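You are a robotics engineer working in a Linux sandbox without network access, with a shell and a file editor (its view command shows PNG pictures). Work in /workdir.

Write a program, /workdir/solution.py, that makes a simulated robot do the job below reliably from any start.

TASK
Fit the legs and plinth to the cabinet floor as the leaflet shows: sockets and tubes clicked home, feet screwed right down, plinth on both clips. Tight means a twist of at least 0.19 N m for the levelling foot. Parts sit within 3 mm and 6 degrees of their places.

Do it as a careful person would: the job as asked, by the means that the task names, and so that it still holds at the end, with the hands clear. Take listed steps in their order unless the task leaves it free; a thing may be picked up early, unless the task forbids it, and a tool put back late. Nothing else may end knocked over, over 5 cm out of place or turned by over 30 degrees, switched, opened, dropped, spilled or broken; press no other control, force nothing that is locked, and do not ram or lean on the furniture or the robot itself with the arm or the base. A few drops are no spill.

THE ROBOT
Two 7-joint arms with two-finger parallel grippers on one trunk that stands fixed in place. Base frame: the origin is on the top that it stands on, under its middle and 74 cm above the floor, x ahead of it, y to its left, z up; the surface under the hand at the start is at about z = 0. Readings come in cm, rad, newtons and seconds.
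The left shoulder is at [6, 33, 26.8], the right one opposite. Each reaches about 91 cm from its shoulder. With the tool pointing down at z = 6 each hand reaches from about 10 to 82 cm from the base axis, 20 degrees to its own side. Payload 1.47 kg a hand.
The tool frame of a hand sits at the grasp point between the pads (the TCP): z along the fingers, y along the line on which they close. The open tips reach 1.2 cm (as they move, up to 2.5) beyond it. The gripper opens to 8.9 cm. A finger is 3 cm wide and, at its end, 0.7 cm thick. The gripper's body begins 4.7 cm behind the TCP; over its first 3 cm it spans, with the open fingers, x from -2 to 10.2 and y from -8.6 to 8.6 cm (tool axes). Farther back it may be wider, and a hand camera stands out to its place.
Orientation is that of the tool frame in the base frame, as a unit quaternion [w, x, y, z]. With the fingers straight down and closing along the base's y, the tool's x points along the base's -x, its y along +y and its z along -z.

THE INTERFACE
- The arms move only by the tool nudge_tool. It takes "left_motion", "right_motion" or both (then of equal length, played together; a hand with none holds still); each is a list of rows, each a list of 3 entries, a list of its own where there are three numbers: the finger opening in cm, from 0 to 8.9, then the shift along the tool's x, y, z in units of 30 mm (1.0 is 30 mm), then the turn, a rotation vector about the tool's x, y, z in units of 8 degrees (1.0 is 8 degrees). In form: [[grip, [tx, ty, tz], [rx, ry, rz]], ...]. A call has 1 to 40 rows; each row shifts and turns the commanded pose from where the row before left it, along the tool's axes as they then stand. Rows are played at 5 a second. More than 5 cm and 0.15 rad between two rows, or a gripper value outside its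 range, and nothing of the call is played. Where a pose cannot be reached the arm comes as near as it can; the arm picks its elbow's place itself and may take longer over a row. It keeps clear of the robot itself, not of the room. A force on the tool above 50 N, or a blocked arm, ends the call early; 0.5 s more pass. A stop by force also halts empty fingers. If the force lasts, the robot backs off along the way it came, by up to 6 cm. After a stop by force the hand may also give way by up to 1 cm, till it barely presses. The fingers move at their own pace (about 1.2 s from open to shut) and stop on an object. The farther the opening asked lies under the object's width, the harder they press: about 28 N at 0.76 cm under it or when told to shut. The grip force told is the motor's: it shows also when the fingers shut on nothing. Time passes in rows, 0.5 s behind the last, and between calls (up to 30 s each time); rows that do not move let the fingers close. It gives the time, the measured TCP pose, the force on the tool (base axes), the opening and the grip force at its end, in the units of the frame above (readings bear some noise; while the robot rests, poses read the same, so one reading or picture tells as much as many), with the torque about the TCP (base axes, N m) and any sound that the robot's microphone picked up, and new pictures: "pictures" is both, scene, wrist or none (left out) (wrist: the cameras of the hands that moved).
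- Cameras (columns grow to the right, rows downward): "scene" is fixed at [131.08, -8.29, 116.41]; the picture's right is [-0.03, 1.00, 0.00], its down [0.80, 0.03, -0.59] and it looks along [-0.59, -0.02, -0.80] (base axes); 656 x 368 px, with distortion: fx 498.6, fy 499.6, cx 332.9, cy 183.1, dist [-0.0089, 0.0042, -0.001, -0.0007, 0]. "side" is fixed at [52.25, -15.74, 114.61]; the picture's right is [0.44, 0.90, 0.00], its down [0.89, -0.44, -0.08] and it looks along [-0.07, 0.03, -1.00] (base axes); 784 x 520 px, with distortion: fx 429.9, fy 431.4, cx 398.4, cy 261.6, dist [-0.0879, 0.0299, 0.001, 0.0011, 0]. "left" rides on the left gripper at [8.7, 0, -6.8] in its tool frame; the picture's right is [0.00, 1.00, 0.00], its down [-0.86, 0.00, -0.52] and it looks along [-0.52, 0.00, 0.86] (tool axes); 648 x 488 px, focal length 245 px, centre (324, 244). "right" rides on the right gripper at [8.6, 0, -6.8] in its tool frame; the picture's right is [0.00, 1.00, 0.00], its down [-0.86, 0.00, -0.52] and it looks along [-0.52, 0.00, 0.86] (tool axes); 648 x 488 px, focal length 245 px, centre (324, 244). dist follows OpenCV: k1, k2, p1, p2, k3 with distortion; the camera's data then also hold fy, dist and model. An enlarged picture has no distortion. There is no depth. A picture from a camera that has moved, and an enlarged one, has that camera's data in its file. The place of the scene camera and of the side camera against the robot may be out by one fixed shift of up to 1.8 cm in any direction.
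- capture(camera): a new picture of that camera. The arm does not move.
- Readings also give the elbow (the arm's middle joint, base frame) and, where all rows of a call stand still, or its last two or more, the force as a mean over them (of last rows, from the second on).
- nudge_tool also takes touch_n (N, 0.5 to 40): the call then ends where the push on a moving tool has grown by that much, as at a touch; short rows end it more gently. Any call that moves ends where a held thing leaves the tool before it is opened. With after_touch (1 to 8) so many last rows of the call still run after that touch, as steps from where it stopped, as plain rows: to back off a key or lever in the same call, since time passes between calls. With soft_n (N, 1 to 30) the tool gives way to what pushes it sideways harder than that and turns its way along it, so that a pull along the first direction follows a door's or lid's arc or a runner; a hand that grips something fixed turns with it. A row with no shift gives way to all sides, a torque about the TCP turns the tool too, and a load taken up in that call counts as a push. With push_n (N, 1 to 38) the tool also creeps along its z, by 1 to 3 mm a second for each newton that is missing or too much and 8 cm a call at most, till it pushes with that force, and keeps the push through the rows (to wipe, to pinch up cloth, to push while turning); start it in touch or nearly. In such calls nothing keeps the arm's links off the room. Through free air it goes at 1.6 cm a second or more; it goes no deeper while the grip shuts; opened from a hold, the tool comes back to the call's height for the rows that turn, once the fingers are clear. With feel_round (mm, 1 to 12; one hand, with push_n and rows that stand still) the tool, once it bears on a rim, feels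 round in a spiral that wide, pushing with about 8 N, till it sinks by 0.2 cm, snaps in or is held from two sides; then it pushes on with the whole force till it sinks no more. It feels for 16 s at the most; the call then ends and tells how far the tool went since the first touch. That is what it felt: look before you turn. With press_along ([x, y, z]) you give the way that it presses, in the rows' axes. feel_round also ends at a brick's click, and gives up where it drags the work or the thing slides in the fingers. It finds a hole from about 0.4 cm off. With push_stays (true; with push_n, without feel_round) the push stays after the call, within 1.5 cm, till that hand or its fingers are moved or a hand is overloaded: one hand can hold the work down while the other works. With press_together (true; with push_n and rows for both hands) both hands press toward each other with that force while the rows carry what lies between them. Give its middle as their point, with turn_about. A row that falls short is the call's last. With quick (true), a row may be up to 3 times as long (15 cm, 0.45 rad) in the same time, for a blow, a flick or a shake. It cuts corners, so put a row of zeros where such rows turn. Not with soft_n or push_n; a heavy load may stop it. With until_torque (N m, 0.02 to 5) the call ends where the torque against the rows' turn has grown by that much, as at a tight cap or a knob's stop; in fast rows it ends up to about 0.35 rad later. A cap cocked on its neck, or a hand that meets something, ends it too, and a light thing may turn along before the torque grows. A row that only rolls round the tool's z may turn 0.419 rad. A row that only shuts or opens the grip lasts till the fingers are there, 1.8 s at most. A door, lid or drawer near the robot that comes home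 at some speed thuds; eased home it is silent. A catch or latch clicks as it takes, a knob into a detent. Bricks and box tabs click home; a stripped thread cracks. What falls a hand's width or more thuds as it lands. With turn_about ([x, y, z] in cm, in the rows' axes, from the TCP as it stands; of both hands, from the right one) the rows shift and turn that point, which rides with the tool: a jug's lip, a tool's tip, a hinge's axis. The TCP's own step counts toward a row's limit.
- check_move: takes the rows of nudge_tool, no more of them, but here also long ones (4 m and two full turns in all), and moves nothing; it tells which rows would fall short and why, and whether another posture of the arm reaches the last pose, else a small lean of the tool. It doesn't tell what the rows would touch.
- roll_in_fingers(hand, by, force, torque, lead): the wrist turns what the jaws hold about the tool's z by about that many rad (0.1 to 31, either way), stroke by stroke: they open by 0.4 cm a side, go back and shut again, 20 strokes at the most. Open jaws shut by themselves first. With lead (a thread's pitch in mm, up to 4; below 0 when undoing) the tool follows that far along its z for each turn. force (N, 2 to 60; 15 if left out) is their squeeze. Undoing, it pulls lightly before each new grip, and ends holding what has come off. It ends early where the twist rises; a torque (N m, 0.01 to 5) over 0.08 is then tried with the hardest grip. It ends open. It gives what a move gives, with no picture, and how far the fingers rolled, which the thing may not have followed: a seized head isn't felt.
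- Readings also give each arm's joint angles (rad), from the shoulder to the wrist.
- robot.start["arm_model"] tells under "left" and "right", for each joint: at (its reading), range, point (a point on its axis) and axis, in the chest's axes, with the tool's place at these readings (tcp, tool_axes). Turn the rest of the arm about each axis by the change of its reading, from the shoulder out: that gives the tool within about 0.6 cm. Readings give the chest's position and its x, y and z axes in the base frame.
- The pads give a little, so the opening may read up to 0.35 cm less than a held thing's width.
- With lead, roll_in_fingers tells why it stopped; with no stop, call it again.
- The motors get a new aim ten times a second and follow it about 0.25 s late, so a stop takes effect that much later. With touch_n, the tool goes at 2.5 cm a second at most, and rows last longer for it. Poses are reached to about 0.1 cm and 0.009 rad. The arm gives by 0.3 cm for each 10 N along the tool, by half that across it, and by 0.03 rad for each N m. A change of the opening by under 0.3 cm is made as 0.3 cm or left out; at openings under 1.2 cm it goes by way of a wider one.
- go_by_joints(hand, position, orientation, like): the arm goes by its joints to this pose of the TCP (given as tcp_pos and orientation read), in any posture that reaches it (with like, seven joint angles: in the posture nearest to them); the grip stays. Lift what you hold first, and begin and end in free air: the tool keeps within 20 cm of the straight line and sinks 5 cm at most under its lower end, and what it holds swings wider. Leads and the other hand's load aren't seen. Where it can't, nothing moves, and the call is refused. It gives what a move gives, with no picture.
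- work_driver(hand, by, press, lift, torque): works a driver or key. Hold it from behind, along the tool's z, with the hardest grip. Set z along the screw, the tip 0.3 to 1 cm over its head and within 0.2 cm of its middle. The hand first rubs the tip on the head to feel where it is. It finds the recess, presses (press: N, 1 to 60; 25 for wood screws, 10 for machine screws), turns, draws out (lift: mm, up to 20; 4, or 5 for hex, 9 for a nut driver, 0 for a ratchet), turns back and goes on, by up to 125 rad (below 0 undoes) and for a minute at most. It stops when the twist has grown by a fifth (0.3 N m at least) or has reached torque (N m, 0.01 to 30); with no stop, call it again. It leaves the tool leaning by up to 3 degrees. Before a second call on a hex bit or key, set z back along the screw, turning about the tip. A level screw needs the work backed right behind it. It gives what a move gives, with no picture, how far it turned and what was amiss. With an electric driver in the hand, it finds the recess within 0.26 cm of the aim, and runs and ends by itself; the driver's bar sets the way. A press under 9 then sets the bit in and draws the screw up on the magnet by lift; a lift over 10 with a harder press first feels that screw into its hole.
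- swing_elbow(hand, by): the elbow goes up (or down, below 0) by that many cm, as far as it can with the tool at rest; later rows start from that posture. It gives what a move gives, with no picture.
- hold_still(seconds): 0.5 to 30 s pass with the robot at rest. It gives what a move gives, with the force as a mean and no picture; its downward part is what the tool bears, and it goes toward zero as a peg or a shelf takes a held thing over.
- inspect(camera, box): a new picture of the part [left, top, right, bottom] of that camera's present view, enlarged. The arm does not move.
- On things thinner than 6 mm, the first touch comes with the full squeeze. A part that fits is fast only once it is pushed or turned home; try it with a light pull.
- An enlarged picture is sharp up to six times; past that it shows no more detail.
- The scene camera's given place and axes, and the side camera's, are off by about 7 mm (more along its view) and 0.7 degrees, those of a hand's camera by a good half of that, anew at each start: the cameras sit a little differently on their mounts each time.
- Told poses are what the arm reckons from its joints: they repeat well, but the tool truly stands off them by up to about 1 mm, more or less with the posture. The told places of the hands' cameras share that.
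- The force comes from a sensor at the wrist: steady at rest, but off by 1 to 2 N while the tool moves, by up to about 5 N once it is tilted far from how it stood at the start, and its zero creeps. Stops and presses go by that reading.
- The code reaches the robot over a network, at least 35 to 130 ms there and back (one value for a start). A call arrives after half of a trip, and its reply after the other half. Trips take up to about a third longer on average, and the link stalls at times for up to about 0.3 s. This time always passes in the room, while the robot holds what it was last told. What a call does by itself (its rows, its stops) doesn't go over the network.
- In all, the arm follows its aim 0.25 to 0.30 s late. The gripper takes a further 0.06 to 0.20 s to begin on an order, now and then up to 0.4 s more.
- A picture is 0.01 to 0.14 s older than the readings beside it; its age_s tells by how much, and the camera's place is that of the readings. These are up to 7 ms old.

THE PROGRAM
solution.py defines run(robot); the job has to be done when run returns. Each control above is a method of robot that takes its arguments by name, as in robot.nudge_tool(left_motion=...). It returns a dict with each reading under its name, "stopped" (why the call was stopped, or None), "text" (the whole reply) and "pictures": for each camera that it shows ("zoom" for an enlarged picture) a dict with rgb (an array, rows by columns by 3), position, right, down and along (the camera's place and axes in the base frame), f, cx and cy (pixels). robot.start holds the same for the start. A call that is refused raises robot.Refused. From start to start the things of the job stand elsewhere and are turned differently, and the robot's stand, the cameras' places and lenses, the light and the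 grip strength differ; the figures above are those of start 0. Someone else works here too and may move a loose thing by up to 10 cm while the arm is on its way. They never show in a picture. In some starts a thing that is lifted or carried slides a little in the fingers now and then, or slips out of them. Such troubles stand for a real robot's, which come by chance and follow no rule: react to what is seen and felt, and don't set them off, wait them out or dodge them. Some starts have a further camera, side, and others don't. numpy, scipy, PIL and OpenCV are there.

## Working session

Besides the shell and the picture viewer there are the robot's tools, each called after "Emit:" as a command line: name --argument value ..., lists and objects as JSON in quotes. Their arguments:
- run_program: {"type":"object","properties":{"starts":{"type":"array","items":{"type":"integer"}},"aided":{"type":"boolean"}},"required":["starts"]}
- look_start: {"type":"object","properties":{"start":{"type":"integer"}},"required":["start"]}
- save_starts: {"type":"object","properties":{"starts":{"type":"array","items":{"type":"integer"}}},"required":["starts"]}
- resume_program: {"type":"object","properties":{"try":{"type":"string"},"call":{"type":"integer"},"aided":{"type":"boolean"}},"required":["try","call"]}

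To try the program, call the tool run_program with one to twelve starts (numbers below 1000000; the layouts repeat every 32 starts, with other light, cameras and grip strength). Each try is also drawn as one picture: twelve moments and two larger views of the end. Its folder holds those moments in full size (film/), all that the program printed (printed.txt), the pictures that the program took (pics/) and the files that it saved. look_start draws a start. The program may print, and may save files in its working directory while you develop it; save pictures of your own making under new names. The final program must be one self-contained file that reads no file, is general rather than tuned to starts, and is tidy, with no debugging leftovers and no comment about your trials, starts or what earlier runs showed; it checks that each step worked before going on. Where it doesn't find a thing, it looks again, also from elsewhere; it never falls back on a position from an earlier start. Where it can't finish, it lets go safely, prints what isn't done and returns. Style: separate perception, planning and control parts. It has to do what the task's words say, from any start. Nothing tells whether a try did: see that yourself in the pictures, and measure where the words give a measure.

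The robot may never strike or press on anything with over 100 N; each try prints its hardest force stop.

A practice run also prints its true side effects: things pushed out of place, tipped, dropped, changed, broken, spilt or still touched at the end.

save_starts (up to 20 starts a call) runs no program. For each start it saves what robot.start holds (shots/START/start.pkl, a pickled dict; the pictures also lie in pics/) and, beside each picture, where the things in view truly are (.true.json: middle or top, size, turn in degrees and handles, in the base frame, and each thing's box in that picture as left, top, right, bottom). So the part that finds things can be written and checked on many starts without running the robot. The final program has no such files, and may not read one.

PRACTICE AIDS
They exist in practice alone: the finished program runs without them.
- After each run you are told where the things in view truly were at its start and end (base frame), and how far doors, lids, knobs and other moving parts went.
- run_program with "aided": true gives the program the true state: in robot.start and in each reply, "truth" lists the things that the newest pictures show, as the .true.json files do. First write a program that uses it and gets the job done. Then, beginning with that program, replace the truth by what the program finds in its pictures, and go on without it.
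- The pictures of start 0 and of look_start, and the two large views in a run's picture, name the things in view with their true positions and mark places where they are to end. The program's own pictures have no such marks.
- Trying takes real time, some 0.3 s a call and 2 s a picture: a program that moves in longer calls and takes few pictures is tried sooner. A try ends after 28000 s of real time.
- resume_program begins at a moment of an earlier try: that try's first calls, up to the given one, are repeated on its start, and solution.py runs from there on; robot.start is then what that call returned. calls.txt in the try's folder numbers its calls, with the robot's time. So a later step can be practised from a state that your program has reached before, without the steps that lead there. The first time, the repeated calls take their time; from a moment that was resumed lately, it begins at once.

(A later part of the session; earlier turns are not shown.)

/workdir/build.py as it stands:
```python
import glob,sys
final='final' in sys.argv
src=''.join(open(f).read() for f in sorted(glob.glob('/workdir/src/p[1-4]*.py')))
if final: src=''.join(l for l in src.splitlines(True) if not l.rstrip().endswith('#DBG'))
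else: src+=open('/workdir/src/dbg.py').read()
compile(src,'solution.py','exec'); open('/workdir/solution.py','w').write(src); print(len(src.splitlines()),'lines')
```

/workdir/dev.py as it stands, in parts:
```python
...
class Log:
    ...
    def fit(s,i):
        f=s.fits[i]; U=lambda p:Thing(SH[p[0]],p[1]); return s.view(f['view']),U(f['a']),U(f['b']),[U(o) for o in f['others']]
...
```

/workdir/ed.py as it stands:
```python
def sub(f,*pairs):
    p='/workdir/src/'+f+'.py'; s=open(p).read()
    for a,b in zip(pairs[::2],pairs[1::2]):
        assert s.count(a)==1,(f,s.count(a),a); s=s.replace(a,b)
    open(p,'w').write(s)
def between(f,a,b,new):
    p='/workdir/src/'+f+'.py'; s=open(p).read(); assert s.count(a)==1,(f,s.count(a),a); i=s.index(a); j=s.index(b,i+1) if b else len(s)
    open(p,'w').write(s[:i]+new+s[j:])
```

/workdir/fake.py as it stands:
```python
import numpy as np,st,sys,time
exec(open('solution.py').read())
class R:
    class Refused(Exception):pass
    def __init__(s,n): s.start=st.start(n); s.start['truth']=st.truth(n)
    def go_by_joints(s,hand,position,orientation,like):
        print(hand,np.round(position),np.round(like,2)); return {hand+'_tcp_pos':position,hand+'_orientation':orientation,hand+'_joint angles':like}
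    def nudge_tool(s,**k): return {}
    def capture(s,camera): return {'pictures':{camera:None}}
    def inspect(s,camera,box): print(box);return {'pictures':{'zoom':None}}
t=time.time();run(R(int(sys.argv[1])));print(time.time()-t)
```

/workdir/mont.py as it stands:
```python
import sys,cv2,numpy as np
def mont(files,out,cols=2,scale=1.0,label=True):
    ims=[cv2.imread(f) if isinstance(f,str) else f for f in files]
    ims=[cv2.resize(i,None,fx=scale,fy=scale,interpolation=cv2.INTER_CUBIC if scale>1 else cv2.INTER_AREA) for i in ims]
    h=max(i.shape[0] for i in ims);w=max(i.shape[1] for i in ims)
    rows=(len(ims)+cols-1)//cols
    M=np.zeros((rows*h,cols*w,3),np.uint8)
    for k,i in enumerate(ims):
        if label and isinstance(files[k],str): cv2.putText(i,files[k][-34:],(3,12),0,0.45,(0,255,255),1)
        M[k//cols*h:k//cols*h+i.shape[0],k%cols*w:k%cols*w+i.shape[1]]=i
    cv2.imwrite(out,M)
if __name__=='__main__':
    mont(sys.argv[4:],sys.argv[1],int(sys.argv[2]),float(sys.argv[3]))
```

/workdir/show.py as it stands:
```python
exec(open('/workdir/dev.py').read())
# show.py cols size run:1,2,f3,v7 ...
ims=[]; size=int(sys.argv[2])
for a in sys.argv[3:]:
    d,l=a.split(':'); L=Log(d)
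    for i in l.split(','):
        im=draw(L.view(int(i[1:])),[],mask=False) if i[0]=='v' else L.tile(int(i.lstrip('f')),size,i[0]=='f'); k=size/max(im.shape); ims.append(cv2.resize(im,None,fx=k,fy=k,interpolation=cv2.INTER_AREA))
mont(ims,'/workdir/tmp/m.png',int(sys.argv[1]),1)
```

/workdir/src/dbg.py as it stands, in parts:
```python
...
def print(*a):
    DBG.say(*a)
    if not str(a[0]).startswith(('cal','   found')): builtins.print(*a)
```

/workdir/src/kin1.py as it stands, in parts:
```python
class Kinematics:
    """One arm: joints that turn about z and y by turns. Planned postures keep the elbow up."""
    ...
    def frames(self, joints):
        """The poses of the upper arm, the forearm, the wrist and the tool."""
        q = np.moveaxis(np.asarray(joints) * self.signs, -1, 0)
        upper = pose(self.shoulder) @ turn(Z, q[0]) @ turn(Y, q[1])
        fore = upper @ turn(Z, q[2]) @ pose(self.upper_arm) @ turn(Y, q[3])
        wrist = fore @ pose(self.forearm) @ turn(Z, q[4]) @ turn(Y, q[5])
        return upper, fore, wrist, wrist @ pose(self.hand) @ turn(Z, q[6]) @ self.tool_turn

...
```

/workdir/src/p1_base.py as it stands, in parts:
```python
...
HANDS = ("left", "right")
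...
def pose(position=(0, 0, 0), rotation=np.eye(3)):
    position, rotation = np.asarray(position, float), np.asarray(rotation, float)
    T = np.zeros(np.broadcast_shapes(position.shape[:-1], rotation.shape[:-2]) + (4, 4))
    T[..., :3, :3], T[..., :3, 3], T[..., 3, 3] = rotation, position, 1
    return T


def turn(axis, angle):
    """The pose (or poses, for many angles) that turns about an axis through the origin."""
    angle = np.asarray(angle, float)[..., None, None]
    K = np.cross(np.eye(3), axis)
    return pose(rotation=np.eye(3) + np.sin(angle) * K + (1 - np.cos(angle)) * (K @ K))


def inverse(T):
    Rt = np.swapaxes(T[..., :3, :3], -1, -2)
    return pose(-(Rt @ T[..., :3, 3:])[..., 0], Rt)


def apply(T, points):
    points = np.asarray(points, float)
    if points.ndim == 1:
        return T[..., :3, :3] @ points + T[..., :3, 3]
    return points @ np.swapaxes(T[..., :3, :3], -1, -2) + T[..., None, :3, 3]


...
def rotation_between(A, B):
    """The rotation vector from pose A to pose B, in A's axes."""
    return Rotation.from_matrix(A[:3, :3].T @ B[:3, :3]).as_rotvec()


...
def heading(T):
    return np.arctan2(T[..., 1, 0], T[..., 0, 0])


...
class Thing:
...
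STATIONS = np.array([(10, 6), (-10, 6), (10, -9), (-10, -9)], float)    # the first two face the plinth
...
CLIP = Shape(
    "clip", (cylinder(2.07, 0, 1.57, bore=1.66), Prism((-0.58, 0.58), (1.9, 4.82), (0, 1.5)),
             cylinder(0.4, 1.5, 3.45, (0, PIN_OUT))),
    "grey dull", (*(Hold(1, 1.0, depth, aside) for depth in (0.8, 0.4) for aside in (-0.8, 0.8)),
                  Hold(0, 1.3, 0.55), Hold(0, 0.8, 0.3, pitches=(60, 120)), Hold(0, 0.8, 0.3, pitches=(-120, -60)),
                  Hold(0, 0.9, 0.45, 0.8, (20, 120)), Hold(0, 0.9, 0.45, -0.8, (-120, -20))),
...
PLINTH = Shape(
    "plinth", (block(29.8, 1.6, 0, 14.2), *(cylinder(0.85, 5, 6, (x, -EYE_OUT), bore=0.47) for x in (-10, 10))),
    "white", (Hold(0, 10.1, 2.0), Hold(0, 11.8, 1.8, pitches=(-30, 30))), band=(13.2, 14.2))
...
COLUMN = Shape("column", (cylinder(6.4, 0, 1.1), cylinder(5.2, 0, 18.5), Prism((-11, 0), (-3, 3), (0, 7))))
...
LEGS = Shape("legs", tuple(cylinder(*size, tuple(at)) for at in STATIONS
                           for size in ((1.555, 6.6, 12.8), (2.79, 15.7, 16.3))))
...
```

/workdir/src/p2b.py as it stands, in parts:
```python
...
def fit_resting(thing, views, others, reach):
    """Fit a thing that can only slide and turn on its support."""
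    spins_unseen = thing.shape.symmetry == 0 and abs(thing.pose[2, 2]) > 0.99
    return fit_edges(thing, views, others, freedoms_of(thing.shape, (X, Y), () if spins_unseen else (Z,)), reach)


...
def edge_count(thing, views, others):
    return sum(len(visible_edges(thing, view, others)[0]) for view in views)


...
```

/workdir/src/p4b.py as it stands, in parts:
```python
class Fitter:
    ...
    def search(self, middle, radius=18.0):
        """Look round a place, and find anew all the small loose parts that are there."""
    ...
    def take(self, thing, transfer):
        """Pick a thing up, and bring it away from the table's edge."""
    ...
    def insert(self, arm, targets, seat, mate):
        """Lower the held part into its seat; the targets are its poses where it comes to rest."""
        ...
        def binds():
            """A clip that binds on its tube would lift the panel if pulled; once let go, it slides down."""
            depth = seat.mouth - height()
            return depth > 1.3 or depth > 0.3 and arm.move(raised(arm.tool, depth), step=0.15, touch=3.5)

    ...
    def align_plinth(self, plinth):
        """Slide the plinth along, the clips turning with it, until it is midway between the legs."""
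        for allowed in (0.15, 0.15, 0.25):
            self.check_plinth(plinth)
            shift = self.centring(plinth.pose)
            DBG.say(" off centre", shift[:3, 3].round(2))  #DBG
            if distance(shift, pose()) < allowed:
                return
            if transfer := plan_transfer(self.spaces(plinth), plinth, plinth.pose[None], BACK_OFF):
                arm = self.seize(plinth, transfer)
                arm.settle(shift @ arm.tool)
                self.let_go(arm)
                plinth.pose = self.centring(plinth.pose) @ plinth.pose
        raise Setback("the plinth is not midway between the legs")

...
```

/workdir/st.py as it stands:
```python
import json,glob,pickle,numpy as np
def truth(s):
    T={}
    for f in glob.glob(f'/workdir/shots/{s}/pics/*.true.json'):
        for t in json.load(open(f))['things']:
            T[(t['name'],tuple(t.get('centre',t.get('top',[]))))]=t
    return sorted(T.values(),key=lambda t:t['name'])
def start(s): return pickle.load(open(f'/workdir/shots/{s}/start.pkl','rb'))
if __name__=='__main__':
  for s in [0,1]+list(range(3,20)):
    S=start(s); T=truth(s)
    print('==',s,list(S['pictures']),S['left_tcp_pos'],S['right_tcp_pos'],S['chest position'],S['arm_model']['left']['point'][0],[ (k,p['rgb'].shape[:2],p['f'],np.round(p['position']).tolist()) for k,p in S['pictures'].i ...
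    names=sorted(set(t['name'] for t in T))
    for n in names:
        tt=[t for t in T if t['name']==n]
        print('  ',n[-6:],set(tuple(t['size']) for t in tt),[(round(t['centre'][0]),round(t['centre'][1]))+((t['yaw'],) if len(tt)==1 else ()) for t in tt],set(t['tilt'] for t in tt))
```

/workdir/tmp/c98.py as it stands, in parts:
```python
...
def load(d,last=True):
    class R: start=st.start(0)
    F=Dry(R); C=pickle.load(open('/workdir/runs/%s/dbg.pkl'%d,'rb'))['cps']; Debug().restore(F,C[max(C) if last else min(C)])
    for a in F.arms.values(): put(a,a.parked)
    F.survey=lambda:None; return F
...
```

```bash
cd /workdir && grep -v "found steady" runs/037_start98/dbg.txt | sed -n '/CHECKPOINT plinth/,$p' | sed 's/^[0-9]* //; s/, pitches.*)),//; s/  */ /g' | cut -c1-130; cat > tmp/off.py <<'EOF'
exec(open('/workdir/dev.py').read())
for d in sorted(glob.glob('runs/03[0147]_*/dbg.pkl')):
    D=pickle.load(open(d,'rb')); E=D['end']
    if ('plinth',0) not in E['placed']: continue
    known={}
    pl=Thing(PLINTH,E['things'][E['placed']['plinth',0]][1]); Pn=E['panels']['right']
    tr=[v['truth'] for v in D['views'][-9:] if v['truth']]
    def get(n):
        o=[]
        for T in tr[::-1]:
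            for x in T:
                if x['name']==n and 'centre' in x and all(np.linalg.norm(np.array(x['centre'])-y['centre'])>2 for y in o): o.append(x)
        return o
    tu=np.array([x['centre'] for x in get('levelling foot')]); 
    if len(tu)<4: continue
    loc=apply(inverse(Pn),tu)[:,:2]; S=STATIONS[np.linalg.norm(loc[:,None]-STATIONS,axis=2).argmin(1)]
    a,b=loc@(1,1j),S@(1,1j); r=np.angle(((a-a.mean())*np.conj(b-b.mean())).sum()); t=a.mean()-b.mean()*np.exp(1j*r)
    Pt=Pn@pose([t.real,t.imag,0])@turn(Z,r); p=np.array(get('plinth board')[0]['centre'])
    cl=[np.degrees(rotation_between(Pn,E['things'][E['placed']['clip',n]][1])[2]) for n in (0,1)]
    print(d[5:-8],'true off %.2f'%apply(inverse(Pt),p)[0],'believed %.2f'%apply(inverse(Pn),pl.centre)[0],'| panel err x %.2f rot %.2f'%(t.real,np.degrees(r)),'plinth err %.2f'%((p-pl.centre)@Pn[:3,0]),'| clips true %.1f seen %.1f'%(np.mean([x['yaw'] for x in get('plinth clip')])-np.degrees(heading(Pt)),np.mean(cl)))
EOF
python3 tmp/off.py
```

```text
t910 CHECKPOINT plinth
t919 LEGS #24 0.70 [0.02 0.02 0. ] [ 0. 0. -0.4] 
t927 meas #27 0.60 [ 0. -0.16 -0. ] [0. 0. 0.2] true[-0.03 -0.06 0.18] tilt 0
t937 meas #30 0.63 [ 0.12 0. -0. ] [ 0. 0. -0.6] true[-0.03 -0.04 0.18] tilt 0
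t937 take plinth [ 72.8 -36.7 7.5] right (Hold(piece=0, height=11.8, depth=1.8, aside=0.0 '1.00 1.50') [0. 0.]
t942 pre #33 0.89 [-0.04 -0.03 0. ] [ 0. 0. -0.] true[0.04 0.02 0. ] tilt 0
t963 legs #34 0.59 [-0.08 0.04 0.11] [0. 0. 0.] 
t963 held #35 0.88 [-0.27 0.1 0.01] [-0. -0.2 0. ] true[-0.07 0.06 0.11] tilt 1
t975 carried 0.305 [1.5]
t982 carried -0.009 [1.5]
t995 carried 0.328 [1.5]
t1005 legs #37 0.66 [ 0. -0.01 0.08] [0. 0. 0.] 
t1005 held #38 0.85 [ 0.26 0.03 -0.18] [-0. -0.4 0. ] true[-0.05 -0.1 -0.05] tilt 1
t1022 legs #40 0.60 [-0.01 0.02 0.07] [0. 0. 0.] 
t1022 held #41 0.78 [-0.01 -0.04 0.02] [0. 0.1 0. ] true[-0.07 -0.14 -0.04] tilt 1
t1034 enter 2.76
t1036 in 1.93 [0.5, -0.2, -1.4]
t1049 meas #43 0.89 [-0.18 0.1 0. ] [ 0. 0. -0.] true[ 0.07 -0.08 0. ] tilt 0
t1056 meas #46 0.59 [-0.11 0.04 0. ] [0. 0. 2.7] true[-0.01 -0.03 0.18] tilt 2
t1065 meas #49 0.68 [-0.02 0.06 0. ] [0. 0. 1.8] true[-0.02 -0.02 0.18] tilt 1
t1065 pin-eye [[0.03, 0.03, 3.2], [0.04, 0.03, 3.2]]
t1065 off centre [-0.1 0.1 0. ]
t1065 END 170 MB
030_start65 true off -0.09 believed 0.06 | panel err x 0.05 rot -0.51 plinth err 0.01 | clips true 1.5 seen 0.3
030_start69 true off -0.02 believed -0.04 | panel err x -0.04 rot -0.34 plinth err 0.04 | clips true 0.3 seen 0.3
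030_start71 true off -0.08 believed 0.03 | panel err x 0.03 rot -0.44 plinth err 0.01 | clips true 0.9 seen 0.3
031_start42 true off -0.12 believed -0.00 | panel err x 0.02 rot -0.25 plinth err -0.05 | clips true 1.7 seen 1.4
031_start47 true off -0.04 believed 0.03 | panel err x -0.05 rot -0.38 plinth err -0.05 | clips true 0.3 seen 0.4
031_start64 true off 0.08 believed 0.15 | panel err x -0.17 rot -0.22 plinth err -0.19 | clips true -1.2 seen -1.2
031_start67 true off -0.23 believed -0.10 | panel err x 0.03 rot -0.34 plinth err -0.04 | clips true 2.8 seen 1.7
031_start68 true off -0.11 believed -0.08 | panel err x -0.00 rot -0.08 plinth err -0.02 | clips true 1.1 seen 0.2
031_start70 true off -0.16 believed 0.01 | panel err x 0.07 rot -0.45 plinth err -0.01 | clips true 1.5 seen 0.9
031_start72 true off -0.27 believed -0.14 | panel err x 0.11 rot -0.22 plinth err 0.02 | clips true 3.8 seen 3.1
031_start73 true off 0.18 believed 0.24 | panel err x -0.07 rot -0.40 plinth err -0.05 | clips true -2.7 seen -3.0
031_start75 true off -0.13 believed -0.04 | panel err x 0.02 rot -0.31 plinth err -0.01 | clips true 1.3 seen 0.2
031_start77 true off 0.23 believed 0.34 | panel err x 0.08 rot -0.40 plinth err 0.04 | clips true -1.7 seen -3.0
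034_start107 true off -0.13 believed -0.08 | panel err x 0.01 rot 0.08 plinth err -0.05 | clips true 1.3 seen 1.3
037_start98 true off -0.23 believed -0.14 | panel err x -0.03 rot -0.12 plinth err -0.10 | clips true 3.0 seen 1.7
```

```bash
cd /workdir && for f in runs/03[2]_*/dbg.txt; do echo -n "${f:5:11} "; grep "off centre" $f | sed 's/.*centre//; s/  */ /g' | tr '\n' ' '; echo; done; cat > tmp/off2.py <<'EOF'
exec(open('/workdir/dev.py').read())
# legs and plinth fitted in the same views
for d in sorted(glob.glob('runs/03[0147]_*/dbg.pkl')):
    L=Log(d.split('/')[1]); I=[i for i,f in enumerate(L.fits) if f['tag']=='meas' and f['a'][0]=='plinth'][-3:]
    if not I: continue
    V=[L.fit(i)[0] for i in I]; _,a,b,O=L.fit(I[0]); legs=Thing(LEGS,L.d['end']['panels']['right'])
    s,sh=fit_resting(legs,V,[b],0.4)
    print(d[5:-8],'believed %.2f'%apply(inverse(legs.pose),b.centre)[0],'same views %.2f'%apply(inverse(s.pose),b.centre)[0],round(sh,2),edge_count(s,V,[b]),np.degrees(rotation_between(legs.pose,s.pose)[2]).round(2))
EOF
python3 tmp/off2.py
```

```text
032_start20  [-0.06 0.06 0. ] 
032_start21  [-0.04 0.04 0. ] 
032_start22  [-0.07 0.07 0. ] 
032_start23  [-0.06 0.06 0. ] 
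032_start24  [-0.04 0.04 0. ] 
032_start25  [-0.11 0.12 0. ]  [ 0.02 -0.02 -0. ] 
032_start26  [ 0.05 -0.05 -0. ] 
032_start27  [-0.08 0.09 0. ] 
032_start28  [-0.03 0.03 0. ] 
032_start29  [-0.09 0.09 0. ] 
030_start65 believed 0.06 same views -0.04 0.65 690 -0.4
030_start69 believed -0.04 same views -0.06 0.67 528 -0.3
030_start71 believed 0.03 same views -0.09 0.69 527 -0.26
031_start42 believed -0.00 same views -0.07 0.68 683 -0.23
031_start47 believed 0.03 same views -0.03 0.71 613 -0.4
031_start64 believed 0.15 same views 0.13 0.6 525 -0.34
031_start67 believed -0.10 same views -0.18 0.75 684 -0.39
031_start68 believed -0.08 same views -0.06 0.62 610 -0.13
031_start70 believed 0.01 same views -0.07 0.62 654 -0.29
031_start72 believed -0.14 same views -0.26 0.7 673 -0.38
031_start73 believed 0.24 same views 0.17 0.69 532 -0.4
031_start75 believed -0.04 same views -0.13 0.7 535 -0.34
031_start77 believed 0.34 same views 0.20 0.64 556 -0.4
034_start107 believed -0.08 same views -0.10 0.68 530 0.09
037_start98 believed -0.14 same views -0.15 0.7 688 0.0
```

```bash
cd /workdir && python3 - <<'EOF'
from ed import *
sub('p4b','for allowed in (0.15, 0.15, 0.25):','for allowed in (0.11, 0.13, 0.22):')
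EOF
python3 tmp/fake.py 032_start20 032_start26 034_start98 034_start107 && python3 build.py && cp -r src tmp/src_038
```

```text
032_start26 15s staged tube
032_start20 15s 
034_start98 24s staged tube | staged clip
034_start107 25s staged tube | staged tube
2245 lines
```

Emit:
run_program --starts '[128,129,130,132,134,135,137,138,140,141]' --aided true

```text
start 128: the program ran to its end; ended at 1072 s after 621 calls; force stops 0; side effects: unit leg1 on the floor; picture: runs/038_start128/film.png
truly, at the start (base frame, cm): plinth clip middle [31.6, 12.2, 1.9], turned 56.0 degrees; plinth clip middle [6.9, 20.8, 1.9], turned 22.0 degrees; plinth board middle [69.3, -40.3, 7.5], turned 45.0 degrees; leg socket middle [25.5, 8.0, 2.1], turned 120.0 degrees; leg tube middle [62.4, -15.9, 1.5], turned -58.0 degrees; levelling foot middle [55.1, -37.9, 2.5], turned -31.0 degrees; leg socket middle [22.2, 16.4, 2.1], turned 148.0 degrees; leg tube middle [78.2, -23.3, 1.5], turned 26.0 degrees; levelling foot middle [43.2, -41.1, 2.5], turned -39.0 degrees; leg socket middle [15.4, -4.1, 2.1], turned -165.0 degrees; leg tube middle [60.2, -22.5, 1.5], turned -3.0 degrees; levelling foot middle [33.4, -39.0, 2.5], turned -162.0 degrees; leg socket middle [10.0, 8.7, 2.1], turned -42.0 degrees; leg tube middle [67.9, -29.9, 1.5], turned 29.0 degrees; levelling foot middle [80.7, -41.4, 2.5], turned -132.0 degrees; cabinet floor panel middle [40.4, -11.2, 0.9], turned 135.0 degrees
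truly, at the end (base frame, cm): plinth clip middle [31.6, 12.2, 1.9], turned 56.0 degrees; plinth clip middle [6.9, 20.8, 1.9], turned 22.0 degrees; plinth board middle [69.3, -40.3, 7.5], turned 45.0 degrees; leg socket middle [39.9, 2.2, 3.0], turned 135.0 degrees; leg tube middle [43.4, -22.5, 7.6], turned 37.0 degrees; levelling foot middle [55.1, -37.9, 2.5], turned -31.0 degrees; leg socket middle [54.0, -11.9, 3.0], turned 135.0 degrees; leg tube middle [64.5, -32.8, -72.4], turned 92.0 degrees; levelling foot middle [43.2, -41.1, 2.5], turned -39.0 degrees; leg socket middle [43.4, -22.5, 3.0], turned 135.0 degrees; leg tube middle [39.9, 2.2, 7.6], turned -10.0 degrees; levelling foot middle [33.4, -39.0, 2.5], turned -162.0 degrees; leg socket middle [29.2, -8.4, 3.0], turned -45.0 degrees; leg tube middle [29.2, -8.4, 7.6], turned 89.0 degrees; levelling foot middle [80.7, -41.4, 2.5], turned -132.0 degrees; cabinet leaflet middle [26.1, -53.7, 13.3], turned 135.0 degrees
Trying again: the tube has left the fingers.
Trying again: a tube is not where it was.
Giving up: no loose tube was found on the table.
Not done: tube 4, clip 1, clip 2, foot 1, foot 2, foot 3, foot 4, plinth 1

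start 129: the program ran to its end; ended at 1082 s after 613 calls; force stops 0; side effects: none; picture: runs/038_start129/film.png
truly, at the start (base frame, cm): plinth clip middle [33.0, 15.0, 1.9], turned 40.0 degrees; plinth clip middle [22.2, 31.1, 1.9], turned -130.0 degrees; plinth board middle [72.8, -36.7, 7.5], turned 45.0 degrees; leg socket middle [26.6, 7.9, 2.1], turned -121.0 degrees; leg tube middle [71.2, -16.6, 5.2], turned 112.0 degrees; levelling foot middle [64.0, -33.1, 2.5], turned -17.0 degrees; leg socket middle [25.7, 22.0, 2.1], turned 78.0 degrees; leg tube middle [79.1, -20.7, 1.5], turned 60.0 degrees; levelling foot middle [40.7, -32.9, 2.5], turned -19.0 degrees; leg socket middle [22.2, 0.2, 2.1], turned -97.0 degrees; leg tube middle [60.7, -19.7, 1.5], turned 21.0 degrees; levelling foot middle [51.9, -27.7, 2.5], turned -60.0 degrees; leg socket middle [15.4, 8.8, 2.1], turned 72.0 degrees; leg tube middle [69.1, -23.4, 5.2], turned 144.0 degrees; levelling foot middle [54.9, -40.9, 2.5], turned 118.0 degrees; cabinet floor panel middle [44.0, -7.6, 0.9], turned 135.0 degrees
truly, at the end (base frame, cm): plinth clip middle [45.7, -20.0, 6.9], turned 135.0 degrees; plinth clip middle [31.7, -5.7, 6.9], turned 135.0 degrees; plinth board middle [36.0, -15.6, 8.9], turned 135.0 degrees; leg socket middle [46.7, -19.0, 3.0], turned -135.0 degrees; leg tube middle [43.4, 5.8, 7.6], turned 127.0 degrees; levelling foot middle [43.4, 5.8, 13.9], turned -11.0 degrees; leg socket middle [57.4, -8.4, 3.0], turned 45.0 degrees; leg tube middle [57.4, -8.4, 7.6], turned 109.0 degrees; levelling foot middle [32.7, -4.7, 13.9], turned -6.0 degrees; leg socket middle [43.4, 5.8, 3.0], turned -136.0 degrees; leg tube middle [46.7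, -19.0, 7.6], turned -120.0 degrees; levelling foot middle [57.4, -8.4, 13.9], turned -54.0 degrees; leg socket middle [32.7, -4.7, 3.0], turned 44.0 degrees; leg tube middle [32.7, -4.7, 7.6], turned -169.0 degrees; levelling foot middle [46.7, -19.0, 13.9], turned 131.0 degrees; cabinet leaflet middle [33.0, -54.9, 13.3], turned 145.0 degrees

start 130: the program ran to its end; ended at 1220 s after 657 calls; force stops 0; side effects: none; picture: runs/038_start130/film.png
truly, at the start (base frame, cm): plinth clip middle [34.1, 13.2, 1.9], turned 66.0 degrees; plinth clip middle [9.7, 23.3, 1.9], turned 111.0 degrees; plinth board middle [72.8, -36.7, 7.5], turned 45.0 degrees; leg socket middle [24.8, 5.6, 2.1], turned -82.0 degrees; leg tube middle [70.2, -11.1, 1.5], turned 40.0 degrees; levelling foot middle [58.9, -24.9, 2.5], turned -61.0 degrees; leg socket middle [26.4, 18.1, 2.1], turned 157.0 degrees; leg tube middle [77.3, -20.2, 1.5], turned 44.0 degrees; levelling foot middle [63.2, -32.4, 2.5], turned -128.0 degrees; leg socket middle [16.6, -16.7, 2.1], turned 172.0 degrees; leg tube middle [64.6, -18.3, 5.2], turned 137.0 degrees; levelling foot middle [53.6, -40.0, 2.5], turned 102.0 degrees; leg socket middle [10.0, -1.6, 2.1], turned -52.0 degrees; leg tube middle [71.1, -26.5, 5.2], turned 137.0 degrees; levelling foot middle [76.8, -46.9, 2.5], turned 167.0 degrees; cabinet leaflet middle [42.2, -55.1, 13.3], turned 129.0 degrees
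truly, at the end (base frame, cm): plinth clip middle [45.7, -20.0, 6.9], turned 135.0 degrees; plinth clip middle [31.7, -5.8, 6.9], turned 134.0 degrees; plinth board middle [35.9, -15.6, 8.9], turned 134.0 degrees; leg socket middle [46.7, -19.0, 3.0], turned -135.0 degrees; leg tube middle [57.4, -8.4, 7.6], turned -159.0 degrees; levelling foot middle [57.4, -8.4, 13.9], turned -54.0 degrees; leg socket middle [57.4, -8.4, 3.0], turned 135.0 degrees; leg tube middle [46.7, -19.0, 7.6], turned 169.0 degrees; levelling foot middle [43.4, 5.8, 13.9], turned -123.0 degrees; leg socket middle [43.4, 5.8, 3.0], turned -136.0 degrees; leg tube middle [32.7, -4.7, 7.6], turned 147.0 degrees; levelling foot middle [32.7, -4.7, 13.9], turned 98.0 degrees; leg socket middle [32.7, -4.7, 3.0], turned -135.0 degrees; leg tube middle [43.4, 5.8, 7.6], turned 156.0 degrees; levelling foot middle [46.7, -19.0, 13.9], turned -90.0 degrees; cabinet leaflet middle [42.2, -55.1, 13.3], turned 129.0 degrees

start 132: the program ran to its end; ended at 1127 s after 634 calls; force stops 0; side effects: none; picture: runs/038_start132/film.png
truly, at the start (base frame, cm): plinth clip middle [36.5, 17.9, 1.9], turned 53.0 degrees; plinth clip middle [26.4, 24.2, 1.9], turned 19.0 degrees; plinth board middle [76.3, -33.2, 7.5], turned 45.0 degrees; leg socket middle [30.3, 10.9, 2.1], turned 37.0 degrees; leg tube middle [72.1, -6.2, 1.5], turned 50.0 degrees; levelling foot middle [63.1, -23.2, 2.5], turned 145.0 degrees; leg socket middle [10.2, 14.1, 2.1], turned -124.0 degrees; leg tube middle [84.1, -18.3, 1.5], turned 48.0 degrees; levelling foot middle [55.0, -41.1, 2.5], turned 44.0 degrees; leg socket middle [25.2, 5.8, 2.1], turned -145.0 degrees; leg tube middle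 [66.4, -16.3, 1.5], turned -92.0 degrees; levelling foot middle [51.6, -31.8, 2.5], turned 158.0 degrees; leg socket middle [15.9, -8.4, 2.1], turned -132.0 degrees; leg tube middle [72.3, -23.5, 1.5], turned -136.0 degrees; levelling foot middle [65.7, -34.2, 2.5], turned 113.0 degrees; cabinet leaflet middle [34.8, -45.6, 13.3], turned 133.0 degrees
truly, at the end (base frame, cm): plinth clip middle [49.3, -16.4, 6.9], turned 136.0 degrees; plinth clip middle [35.3, -2.2, 6.9], turned 135.0 degrees; plinth board middle [39.7, -12.0, 8.9], turned 135.0 degrees; leg socket middle [61.0, -4.9, 3.0], turned 44.0 degrees; leg tube middle [46.9, 9.3, 7.6], turned -76.0 degrees; levelling foot middle [46.9, 9.3, 13.9], turned 152.0 degrees; leg socket middle [36.2, -1.2, 3.0], turned -136.0 degrees; leg tube middle [50.3, -15.4, 7.6], turned -134.0 degrees; levelling foot middle [61.0, -4.9, 13.9], turned 51.0 degrees; leg socket middle [50.3, -15.4, 3.0], turned 134.0 degrees; leg tube middle [36.2, -1.2, 7.6], turned 5.0 degrees; levelling foot middle [36.2, -1.2, 13.9], turned 170.0 degrees; leg socket middle [46.9, 9.3, 3.0], turned -135.0 degrees; leg tube middle [61.0, -4.9, 7.6], turned -110.0 degrees; levelling foot middle [50.3, -15.4, 13.9], turned 101.0 degrees; cabinet leaflet middle [34.8, -45.6, 13.3], turned 133.0 degrees
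Trying again: the clip cannot be brought to its place as it is held.

start 134: the program ran to its end; ended at 1076 s after 573 calls; force stops 0; side effects: none; picture: runs/038_start134/film.png
truly, at the start (base frame, cm): plinth clip middle [37.4, 18.1, 1.9], turned 37.0 degrees; plinth clip middle [23.5, 25.3, 1.9], turned 58.0 degrees; plinth board middle [72.8, -36.7, 7.5], turned 45.0 degrees; leg socket middle [26.5, 15.2, 2.1], turned 137.0 degrees; leg tube middle [67.4, -11.3, 1.5], turned 58.0 degrees; levelling foot middle [42.9, -32.9, 2.5], turned -66.0 degrees; leg socket middle [7.4, 17.6, 2.1], turned 176.0 degrees; leg tube middle [78.0, -20.9, 1.5], turned -77.0 degrees; levelling foot middle [54.5, -30.1, 2.5], turned -115.0 degrees; leg socket middle [21.6, 6.0, 2.1], turned 106.0 degrees; leg tube middle [60.5, -22.3, 1.5], turned 171.0 degrees; levelling foot middle [51.8, -42.0, 2.5], turned 98.0 degrees; leg socket middle [18.7, 18.3, 2.1], turned -108.0 degrees; leg tube middle [73.0, -28.4, 1.5], turned -119.0 degrees; levelling foot middle [63.4, -34.9, 2.5], turned 123.0 degrees; cabinet floor panel middle [44.0, -7.6, 0.9], turned 135.0 degrees
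truly, at the end (base frame, cm): plinth clip middle [45.7, -20.0, 6.9], turned 135.0 degrees; plinth clip middle [31.7, -5.8, 6.9], turned 135.0 degrees; plinth board middle [35.9, -15.6, 8.9], turned 134.0 degrees; leg socket middle [57.4, -8.4, 3.0], turned 135.0 degrees; leg tube middle [46.7, -19.0, 7.6], turned 74.0 degrees; levelling foot middle [32.7, -4.7, 13.9], turned -59.0 degrees; leg socket middle [32.7, -4.7, 3.0], turned -135.0 degrees; leg tube middle [43.4, 5.8, 7.6], turned -6.0 degrees; levelling foot middle [43.4, 5.8, 13.9], turned -111.0 degrees; leg socket middle [46.7, -19.0, 3.0], turned 45.0 degrees; leg tube middle [32.7, -4.7, 7.6], turned 151.0 degrees; levelling foot middle [57.4, -8.4, 13.9], turned 107.0 degrees; leg socket middle [43.4, 5.8, 3.0], turned -135.0 degrees; leg tube middle [57.4, -8.4, 7.6], turned -19.0 degrees; levelling foot middle [46.7, -19.0, 13.9], turned 126.0 degrees; cabinet leaflet middle [32.1, -50.7, 13.3], turned 128.0 degrees

start 135: the program ran to its end; ended at 1104 s after 637 calls; force stops 0; side effects: none; picture: runs/038_start135/film.png
truly, at the start (base frame, cm): plinth clip middle [38.2, 24.0, 1.9], turned -165.0 degrees; plinth clip middle [17.0, 36.4, 1.9], turned -147.0 degrees; plinth board middle [76.3, -33.2, 7.5], turned 45.0 degrees; leg socket middle [34.8, 16.6, 2.1], turned 136.0 degrees; leg tube middle [71.6, -7.0, 1.5], turned 54.0 degrees; levelling foot middle [61.0, -20.1, 2.5], turned -83.0 degrees; leg socket middle [25.9, 24.1, 2.1], turned 110.0 degrees; leg tube middle [73.8, -13.0, 1.5], turned -106.0 degrees; levelling foot middle [68.4, -29.5, 2.5], turned 142.0 degrees; leg socket middle [24.2, 3.5, 2.1], turned -74.0 degrees; leg tube middle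 [65.8, -14.9, 5.2], turned 131.0 degrees; levelling foot middle [46.2, -32.5, 2.5], turned -84.0 degrees; leg socket middle [11.0, 4.8, 2.1], turned 122.0 degrees; leg tube middle [74.9, -23.2, 1.5], turned 176.0 degrees; levelling foot middle [59.2, -39.8, 2.5], turned 60.0 degrees; cabinet floor panel middle [47.5, -4.1, 0.9], turned 135.0 degrees
truly, at the end (base frame, cm): plinth clip middle [49.2, -16.5, 6.9], turned 136.0 degrees; plinth clip middle [35.2, -2.2, 6.9], turned 136.0 degrees; plinth board middle [39.6, -12.1, 8.9], turned 135.0 degrees; leg socket middle [60.9, -4.9, 3.0], turned 135.0 degrees; leg tube middle [46.9, 9.3, 7.6], turned -48.0 degrees; levelling foot middle [46.9, 9.3, 13.9], turned -77.0 degrees; leg socket middle [46.9, 9.3, 3.0], turned 135.0 degrees; leg tube middle [50.3, -15.4, 7.6], turned -164.0 degrees; levelling foot middle [50.3, -15.4, 13.9], turned 140.0 degrees; leg socket middle [50.3, -15.4, 3.0], turned -135.0 degrees; leg tube middle [36.2, -1.2, 7.6], turned 130.0 degrees; levelling foot middle [36.2, -1.2, 13.9], turned -73.0 degrees; leg socket middle [36.2, -1.2, 3.0], turned 134.0 degrees; leg tube middle [60.9, -4.9, 7.6], turned 142.0 degrees; levelling foot middle [60.9, -4.9, 13.9], turned 69.0 degrees; cabinet leaflet middle [40.0, -51.9, 13.3], turned 138.0 degrees
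Trying again: the left hand cannot get to its goal.
Trying again: the left hand cannot get to its goal.

start 137: the program ran to its end; ended at 1243 s after 684 calls; force stops 0; side effects: none; picture: runs/038_start137/film.png
truly, at the start (base frame, cm): plinth clip middle [39.4, 21.0, 1.9], turned -166.0 degrees; plinth clip middle [36.3, 33.6, 1.9], turned -172.0 degrees; plinth board middle [76.3, -33.2, 7.5], turned 45.0 degrees; leg socket middle [28.8, 16.3, 2.1], turned -76.0 degrees; leg tube middle [75.8, -9.5, 1.5], turned 43.0 degrees; levelling foot middle [61.3, -20.7, 2.5], turned -173.0 degrees; leg socket middle [26.0, 27.5, 2.1], turned 113.0 degrees; leg tube middle [83.0, -15.8, 1.5], turned 45.0 degrees; levelling foot middle [57.0, -40.8, 2.5], turned -100.0 degrees; leg socket middle [21.6, -8.3, 2.1], turned -78.0 degrees; leg tube middle [69.5, -13.8, 1.5], turned -31.0 degrees; levelling foot middle [42.8, -32.0, 2.5], turned 147.0 degrees; leg socket middle [16.6, 21.7, 2.1], turned -64.0 degrees; leg tube middle [75.2, -21.7, 5.2], turned 151.0 degrees; levelling foot middle [69.4, -26.7, 2.5], turned 172.0 degrees; cabinet floor panel middle [47.5, -4.1, 0.9], turned 135.0 degrees
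truly, at the end (base frame, cm): plinth clip middle [49.2, -16.5, 6.9], turned 135.0 degrees; plinth clip middle [35.2, -2.3, 6.9], turned 135.0 degrees; plinth board middle [39.5, -12.0, 8.9], turned 135.0 degrees; leg socket middle [61.0, -4.9, 3.0], turned -135.0 degrees; leg tube middle [50.3, -15.4, 7.6], turned -95.0 degrees; levelling foot middle [50.3, -15.4, 13.9], turned 16.0 degrees; leg socket middle [36.2, -1.2, 3.0], turned 45.0 degrees; leg tube middle [61.0, -4.9, 7.6], turned -31.0 degrees; levelling foot middle [61.0, -4.9, 13.9], turned -94.0 degrees; leg socket middle [50.3, -15.4, 3.0], turned -135.0 degrees; leg tube middle [46.9, 9.3, 7.6], turned -27.0 degrees; levelling foot middle [36.2, -1.2, 13.9], turned 154.0 degrees; leg socket middle [46.9, 9.3, 3.0], turned -45.0 degrees; leg tube middle [36.2, -1.2, 7.6], turned 166.0 degrees; levelling foot middle [46.9, 9.3, 13.9], turned -179.0 degrees; cabinet leaflet middle [38.2, -51.8, 13.3], turned 135.0 degrees
Trying again: the tube has left the fingers.
Trying again: the fingers met something on their way to the tube.
Trying again: the foot does not go into its place.

start 138: the program ran to its end; ended at 1112 s after 620 calls; force stops 0; side effects: none; picture: runs/038_start138/film.png
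truly, at the start (base frame, cm): plinth clip middle [35.6, 27.6, 1.9], turned -118.0 degrees; plinth clip middle [25.7, 31.2, 1.9], turned 72.0 degrees; plinth board middle [76.3, -33.2, 7.5], turned 45.0 degrees; leg socket middle [36.2, 12.7, 2.2], turned -99.0 degrees; leg tube middle [74.4, -12.7, 1.5], turned 4.0 degrees; levelling foot middle [86.7, -38.9, 2.5], turned 179.0 degrees; leg socket middle [22.2, 23.9, 2.1], turned 141.0 degrees; leg tube middle [82.6, -17.4, 1.5], turned -17.0 degrees; levelling foot middle [56.6, -25.1, 2.5], turned -162.0 degrees; leg socket middle [18.8, 4.3, 2.1], turned -95.0 degrees; leg tube middle [65.6, -16.5, 5.2], turned 135.0 degrees; levelling foot middle [39.3, -23.6, 2.5], turned 176.0 degrees; leg socket middle [8.5, 12.5, 2.1], turned 137.0 degrees; leg tube middle [68.5, -23.3, 1.5], turned -136.0 degrees; levelling foot middle [51.5, -33.2, 2.5], turned 122.0 degrees; cabinet floor panel middle [47.5, -4.1, 0.9], turned 135.0 degrees
truly, at the end (base frame, cm): plinth clip middle [49.3, -16.5, 6.9], turned 135.0 degrees; plinth clip middle [35.2, -2.2, 6.9], turned 135.0 degrees; plinth board middle [39.5, -12.0, 8.9], turned 135.0 degrees; leg socket middle [60.9, -4.9, 3.0], turned -135.0 degrees; leg tube middle [46.9, 9.3, 7.6], turned 29.0 degrees; levelling foot middle [50.3, -15.4, 13.9], turned -98.0 degrees; leg socket middle [46.9, 9.3, 3.0], turned 134.0 degrees; leg tube middle [50.3, -15.4, 7.6], turned -6.0 degrees; levelling foot middle [46.9, 9.3, 13.9], turned -143.0 degrees; leg socket middle [50.3, -15.4, 3.0], turned -135.0 degrees; leg tube middle [36.2, -1.2, 7.6], turned 145.0 degrees; levelling foot middle [36.2, -1.2, 13.9], turned -166.0 degrees; leg socket middle [36.2, -1.2, 3.0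], turned -135.0 degrees; leg tube middle [60.9, -4.9, 7.6], turned -26.0 degrees; levelling foot middle [60.9, -4.9, 13.9], turned 127.0 degrees; cabinet leaflet middle [38.5, -47.1, 13.3], turned 130.0 degrees
Trying again: the foot has left the fingers.

start 140: the program ran to its end; ended at 1123 s after 616 calls; force stops 0; side effects: none; picture: runs/038_start140/film.png
truly, at the start (base frame, cm): plinth clip middle [30.3, 14.1, 1.9], turned 71.0 degrees; plinth clip middle [12.4, 24.0, 1.9], turned -79.0 degrees; plinth board middle [69.3, -40.3, 7.5], turned 45.0 degrees; leg socket middle [24.0, 8.7, 2.1], turned 142.0 degrees; leg tube middle [62.6, -7.9, 1.5], turned -45.0 degrees; levelling foot middle [55.9, -30.9, 2.5], turned -29.0 degrees; leg socket middle [17.5, 12.6, 2.1], turned 136.0 degrees; leg tube middle [71.1, -18.5, 1.5], turned 64.0 degrees; levelling foot middle [46.5, -41.1, 2.5], turned -29.0 degrees; leg socket middle [10.0, -2.2, 2.1], turned -40.0 degrees; leg tube middle [58.3, -19.7, 5.2], turned -53.0 degrees; levelling foot middle [35.2, -31.3, 2.5], turned -140.0 degrees; leg socket middle [4.2, 9.1, 2.1], turned 139.0 degrees; leg tube middle [64.3, -24.0, 1.5], turned 52.0 degrees; levelling foot middle [62.8, -36.7, 2.5], turned 124.0 degrees; cabinet floor panel middle [40.4, -11.2, 0.9], turned 135.0 degrees
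truly, at the end (base frame, cm): plinth clip middle [42.1, -23.6, 6.9], turned 135.0 degrees; plinth clip middle [28.1, -9.3, 7.0], turned 136.0 degrees; plinth board middle [32.4, -19.2, 8.9], turned 135.0 degrees; leg socket middle [53.9, -12.0, 3.0], turned 135.0 degrees; leg tube middle [53.9, -12.0, 7.6], turned 97.0 degrees; levelling foot middle [39.8, 2.3, 13.9], turned -21.0 degrees; leg socket middle [43.2, -22.5, 3.0], turned 44.0 degrees; leg tube middle [43.2, -22.5, 7.6], turned 16.0 degrees; levelling foot middle [53.9, -12.0, 13.9], turned -17.0 degrees; leg socket middle [39.8, 2.3, 3.0], turned -135.0 degrees; leg tube middle [29.2, -8.3, 7.6], turned -44.0 degrees; levelling foot middle [29.2, -8.3, 13.9], turned -136.0 degrees; leg socket middle [29.2, -8.3, 3.0], turned 135.0 degrees; leg tube middle [39.8, 2.3, 7.6], turned -105.0 degrees; levelling foot middle [43.2, -22.5, 13.9], turned 115.0 degrees; cabinet leaflet middle [37.0, -56.2, 13.3], turned 136.0 degrees
Trying again: the right hand cannot get to its goal.

start 141: the program ran to its end; ended at 1154 s after 623 calls; force stops 0; side effects: none; picture: runs/038_start141/film.png
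truly, at the start (base frame, cm): plinth clip middle [31.2, 12.6, 1.9], turned 46.0 degrees; plinth clip middle [23.0, 26.5, 1.9], turned 34.0 degrees; plinth board middle [69.3, -40.3, 7.5], turned 45.0 degrees; leg socket middle [24.3, 8.3, 2.1], turned 16.0 degrees; leg tube middle [66.7, -20.8, 1.5], turned 68.0 degrees; levelling foot middle [63.1, -55.3, 2.5], turned 45.0 degrees; leg socket middle [18.2, 20.9, 2.1], turned 133.0 degrees; leg tube middle [73.2, -24.8, 1.5], turned 5.0 degrees; levelling foot middle [55.2, -35.0, 2.5], turned 112.0 degrees; leg socket middle [15.6, -2.0, 2.1], turned 26.0 degrees; leg tube middle [61.1, -24.0, 1.5], turned 86.0 degrees; levelling foot middle [33.8, -31.0, 2.5], turned -146.0 degrees; leg socket middle [11.9, 9.4, 2.1], turned 38.0 degrees; leg tube middle [69.7, -30.8, 1.5], turned 14.0 degrees; levelling foot middle [40.1, -44.8, 2.5], turned -67.0 degrees; cabinet floor panel middle [40.4, -11.2, 0.9], turned 135.0 degrees
truly, at the end (base frame, cm): plinth clip middle [42.2, -23.5, 6.9], turned 136.0 degrees; plinth clip middle [28.1, -9.3, 6.9], turned 136.0 degrees; plinth board middle [32.5, -19.1, 8.9], turned 135.0 degrees; leg socket middle [53.9, -12.0, 3.0], turned -45.0 degrees; leg tube middle [39.8, 2.3, 7.6], turned 79.0 degrees; levelling foot middle [53.9, -12.0, 13.9], turned 56.0 degrees; leg socket middle [29.2, -8.3, 3.0], turned 135.0 degrees; leg tube middle [43.2, -22.5, 7.6], turned 61.0 degrees; levelling foot middle [39.8, 2.3, 13.9], turned 125.0 degrees; leg socket middle [43.2, -22.5, 3.0], turned -45.0 degrees; leg tube middle [29.1, -8.3, 7.6], turned 130.0 degrees; levelling foot middle [29.1, -8.3, 13.9], turned -134.0 degrees; leg socket middle [39.8, 2.3, 3.0], turned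 45.0 degrees; leg tube middle [53.9, -12.0, 7.6], turned 128.0 degrees; levelling foot middle [43.2, -22.5, 13.9], turned -54.0 degrees; cabinet leaflet middle [27.6, -58.0, 13.3], turned 145.0 degrees
Trying again: a socket is not where it was.
Trying again: the socket has to be taken another way.
```

```bash
cd /workdir; F='s/^[0-9]* //; s/, pitches.*)),//; s/  */ /g'; grep -v "found steady" runs/038_start128/dbg.txt | grep -B6 -A12 -m1 "has left" | sed "$F" | cut -c1-170; for s in 135 140; do echo == $s; grep -v "found steady" runs/038_start$s/dbg.txt | grep -B5 "cannot get to" | sed "$F" | cut -c1-190 | uniq -f1; done
```

```text
t284 ends [ 78. -23. 2.] [[0.75, 0.96], [0.73, 0.94], [0.86, 0.96]]
t284 ends [ 62. -16. 2.] [[0.74, 0.95], [0.76, 0.83], [0.57, 0.9]]
t284 take tube [ 78. -23.4 1.5] right (Hold(piece=0, height=7.3, depth=0.3, aside=0.0 '0.65 1.50') [31. 60.]
t295 pre #16 0.90 [0.07 0.1 0. ] [-0. 0. -0.5] true[ 0.09 0.01 -0.05] tilt 90
t302 > go_by_joints the held thing left the tool heard: thud, thud
t302 > DEV [ 0.24 0.22 0. 1.97 -0.34 1.04 0.57] [ 0.232 0.71 -0.033 1.607 -0.695 0.466 0.859]
t302 Trying again: the tube has left the fingers.
t303 > go_by_joints heard: thud
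t318 world 10 missing ['tube'] views 59
t328 meas #17 0.12 [ 0.4 -0.09 0. ] [0. 0. 0.] true[33.54 -7.9 -6.1 ] tilt 90
t343 meas #20 0.14 [-0.3 0.18 0. ] [0. 0. 0.] true[ 31.04 -13.81 -6.1 ] tilt 90
t357 found perched [ 62.2 -16. 1.5] 90 0.71 0.00
t369 ends [ 62. -16. 2.] [[0.72, 0.91], [0.83, 0.97], [0.59, 0.92]]
t369 ends [ 68. -30. 2.] [[0.96, 0.71], [0.93, 0.73], [0.94, 0.74]]
t369 take tube [ 67.8 -29.7 1.5] right (Hold(piece=0, height=8.6, depth=0.3, aside=0.0 '0.50 1.50') [31. 60.]
t378 pre #23 0.91 [ 0.17 -0.25 0. ] [-0. -0. -0.4] true[-0.07 0.05 -0.05] tilt 90
t388 held #24 1.00 [0. 0. 0.] [0. 0. 0.] true[ 0.02 -0.16 -0.06] tilt 1
t388 mate #25 0.71 [-0.01 -0.01 0.02] [0. 0. 0.] true[ 0.05 -0.04 0.05] tilt 0
t393 enter 4.82
== 135
t510 > REFUSED go_by_joints it found no way there; nothing moved
t511 > nudge_tool left hand out of reach, approached as far as the arm can: row 5 (row 5: the arm would meet the robot's body; short by 1.5 cm and 0.07 rad)
t512 > nudge_tool left hand out of reach, approached as far as the arm can: row 1 (row 1: the arm would meet the robot's body; short by 1.5 cm and 0.07 rad)
t513 > nudge_tool left hand out of reach, approached as far as the arm can: row 1 (row 1: the arm would meet the robot's body; short by 1.6 cm and 0.07 rad)
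t513 BARRED False [-0.019, -0.473, 0.058, 2.948, -0.225, 1.255, -0.255] [0.077, -0.454, 0.0, 2.978, -0.253, 1.242, -0.24] 6.2
t513 Trying again: the left hand cannot get to its goal.
--
t520 > REFUSED go_by_joints it found no way there; nothing moved
t521 > nudge_tool left hand out of reach, approached as far as the arm can: row 2 (row 2: the arm would meet the robot's body; short by 0.2 cm and 0.105 rad)
t522 > nudge_tool left hand out of reach, approached as far as the arm can: row 1 (row 1: the arm would meet the robot's body; short by 0.2 cm and 0.07 rad)
t522 BARRED False [0.021, -0.457, 0.066, 2.92, -0.213, 1.293, 1.967] [0.077, -0.454, 0.0, 2.978, -0.253, 1.242, 2.902] 6.2
t522 Trying again: the left hand cannot get to its goal.
== 140
t578 > REFUSED go_by_joints it found no way there; nothing moved
t579 > nudge_tool right hand out of reach, approached as far as the arm can: row 3 (row 3: the arm would meet the robot's body; short by 1.3 cm and 0.07 rad)
t580 > nudge_tool right hand out of reach, approached as far as the arm can: row 1 (row 1: the arm would meet the robot's body; short by 1.4 cm and 0.07 rad)
t581 BARRED False [1.211, 0.515, 0.042, 1.854, 0.805, 0.942, 0.969] [1.267, 0.535, 0.0, 1.844, 0.85, 0.944, 1.021] 6.2
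t581 Trying again: the right hand cannot get to its goal.
```

```bash
cd /workdir && cat > tmp/drops.py <<'EOF'
exec(open('/workdir/dev.py').read())
S=st.start(0); K={h:Kinematics(S['arm_model'][h],np.array(S['chest position'])) for h in HANDS}
num=lambda s:np.array(s.split(),float); n=0
for f in sorted(glob.glob('runs/0[23]*/dbg.txt')):
    if int(f[5:8])<24: continue
    L=open(f).read().split('\n')
    if any('SABOTAGE' in l for l in L): continue
    n+=1
    if not any('has left' in l for l in L): continue
    try: D=pickle.load(open(f[:-3]+'pkl','rb')); Pn=D['end']['panels']['right']
    except Exception: continue
    for i,l in enumerate(L):
        m=re.search(r'take (\w+) \[(.*?)\] (left|right)',l)
        if m: take=m; t0=l.split()[1]
        if ' pre #' in l: t0=l.split()[1]
        if 'has left' in l and take[1] in sys.argv[1:]:
            d=re.search(r'DEV \[.*?\] \[(.*?)\]',L[i-1]); at=apply(inverse(Pn),K[take[3]].frames(num(d[1]))[-1][:3,3]).round() if d else '-'
            print(f[5:-8],take[1],'from',apply(inverse(Pn),num(take[2])).round(),'at',at,int(l.split()[1][1:])-int(t0[1:]),'s',[x for x in L[i:i+12] if 'world' in x][0].split('missing')[1].split('views')[0] if any('world' in x for x in L[i:i+12]) else '')
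print(n,'runs')
EOF
python3 tmp/drops.py tube foot socket clip; python3 show.py 2 560 038_start128:f16,v55
```

```text
024_start10 clip from [ 31. -14.   2.] at - 8 s  [] 
024_start17 socket from [37.  8.  2.] at - 10 s  [] 
024_start17 tube from [-28.  -6.   2.] at - 7 s  [] 
024_start19 clip from [ 23. -11.   2.] at - 8 s  [] 
024_start9 tube from [-24. -16.   2.] at - 7 s  [] 
025_start7 tube from [-25. -12.   2.] at - 6 s 
027_start1 clip from [35. -7.  2.] at - 7 s  [] 
028_start7 foot from [-34.  17.   2.] at - 8 s  [] 
028_start7 foot from [-24.   9.   2.] at - 9 s  [] 
029_start42 clip from [ 40. -10.   2.] at - 8 s  [] 
031_start67 socket from [38. 15.  2.] at - 8 s  [] 
031_start72 socket from [23. 10.  2.] at - 11 s  [] 
031_start72 tube from [24. -0.  2.] at - 7 s  [] 
038_start128 tube from [-35. -18.   2.] at [-32. -17.   8.] 7 s  ['tube'] 
038_start137 tube from [-33. -17.   2.] at - 9 s  [] 
038_start138 foot from [-24.  17.   2.] at - 7 s  [] 
70 runs
```

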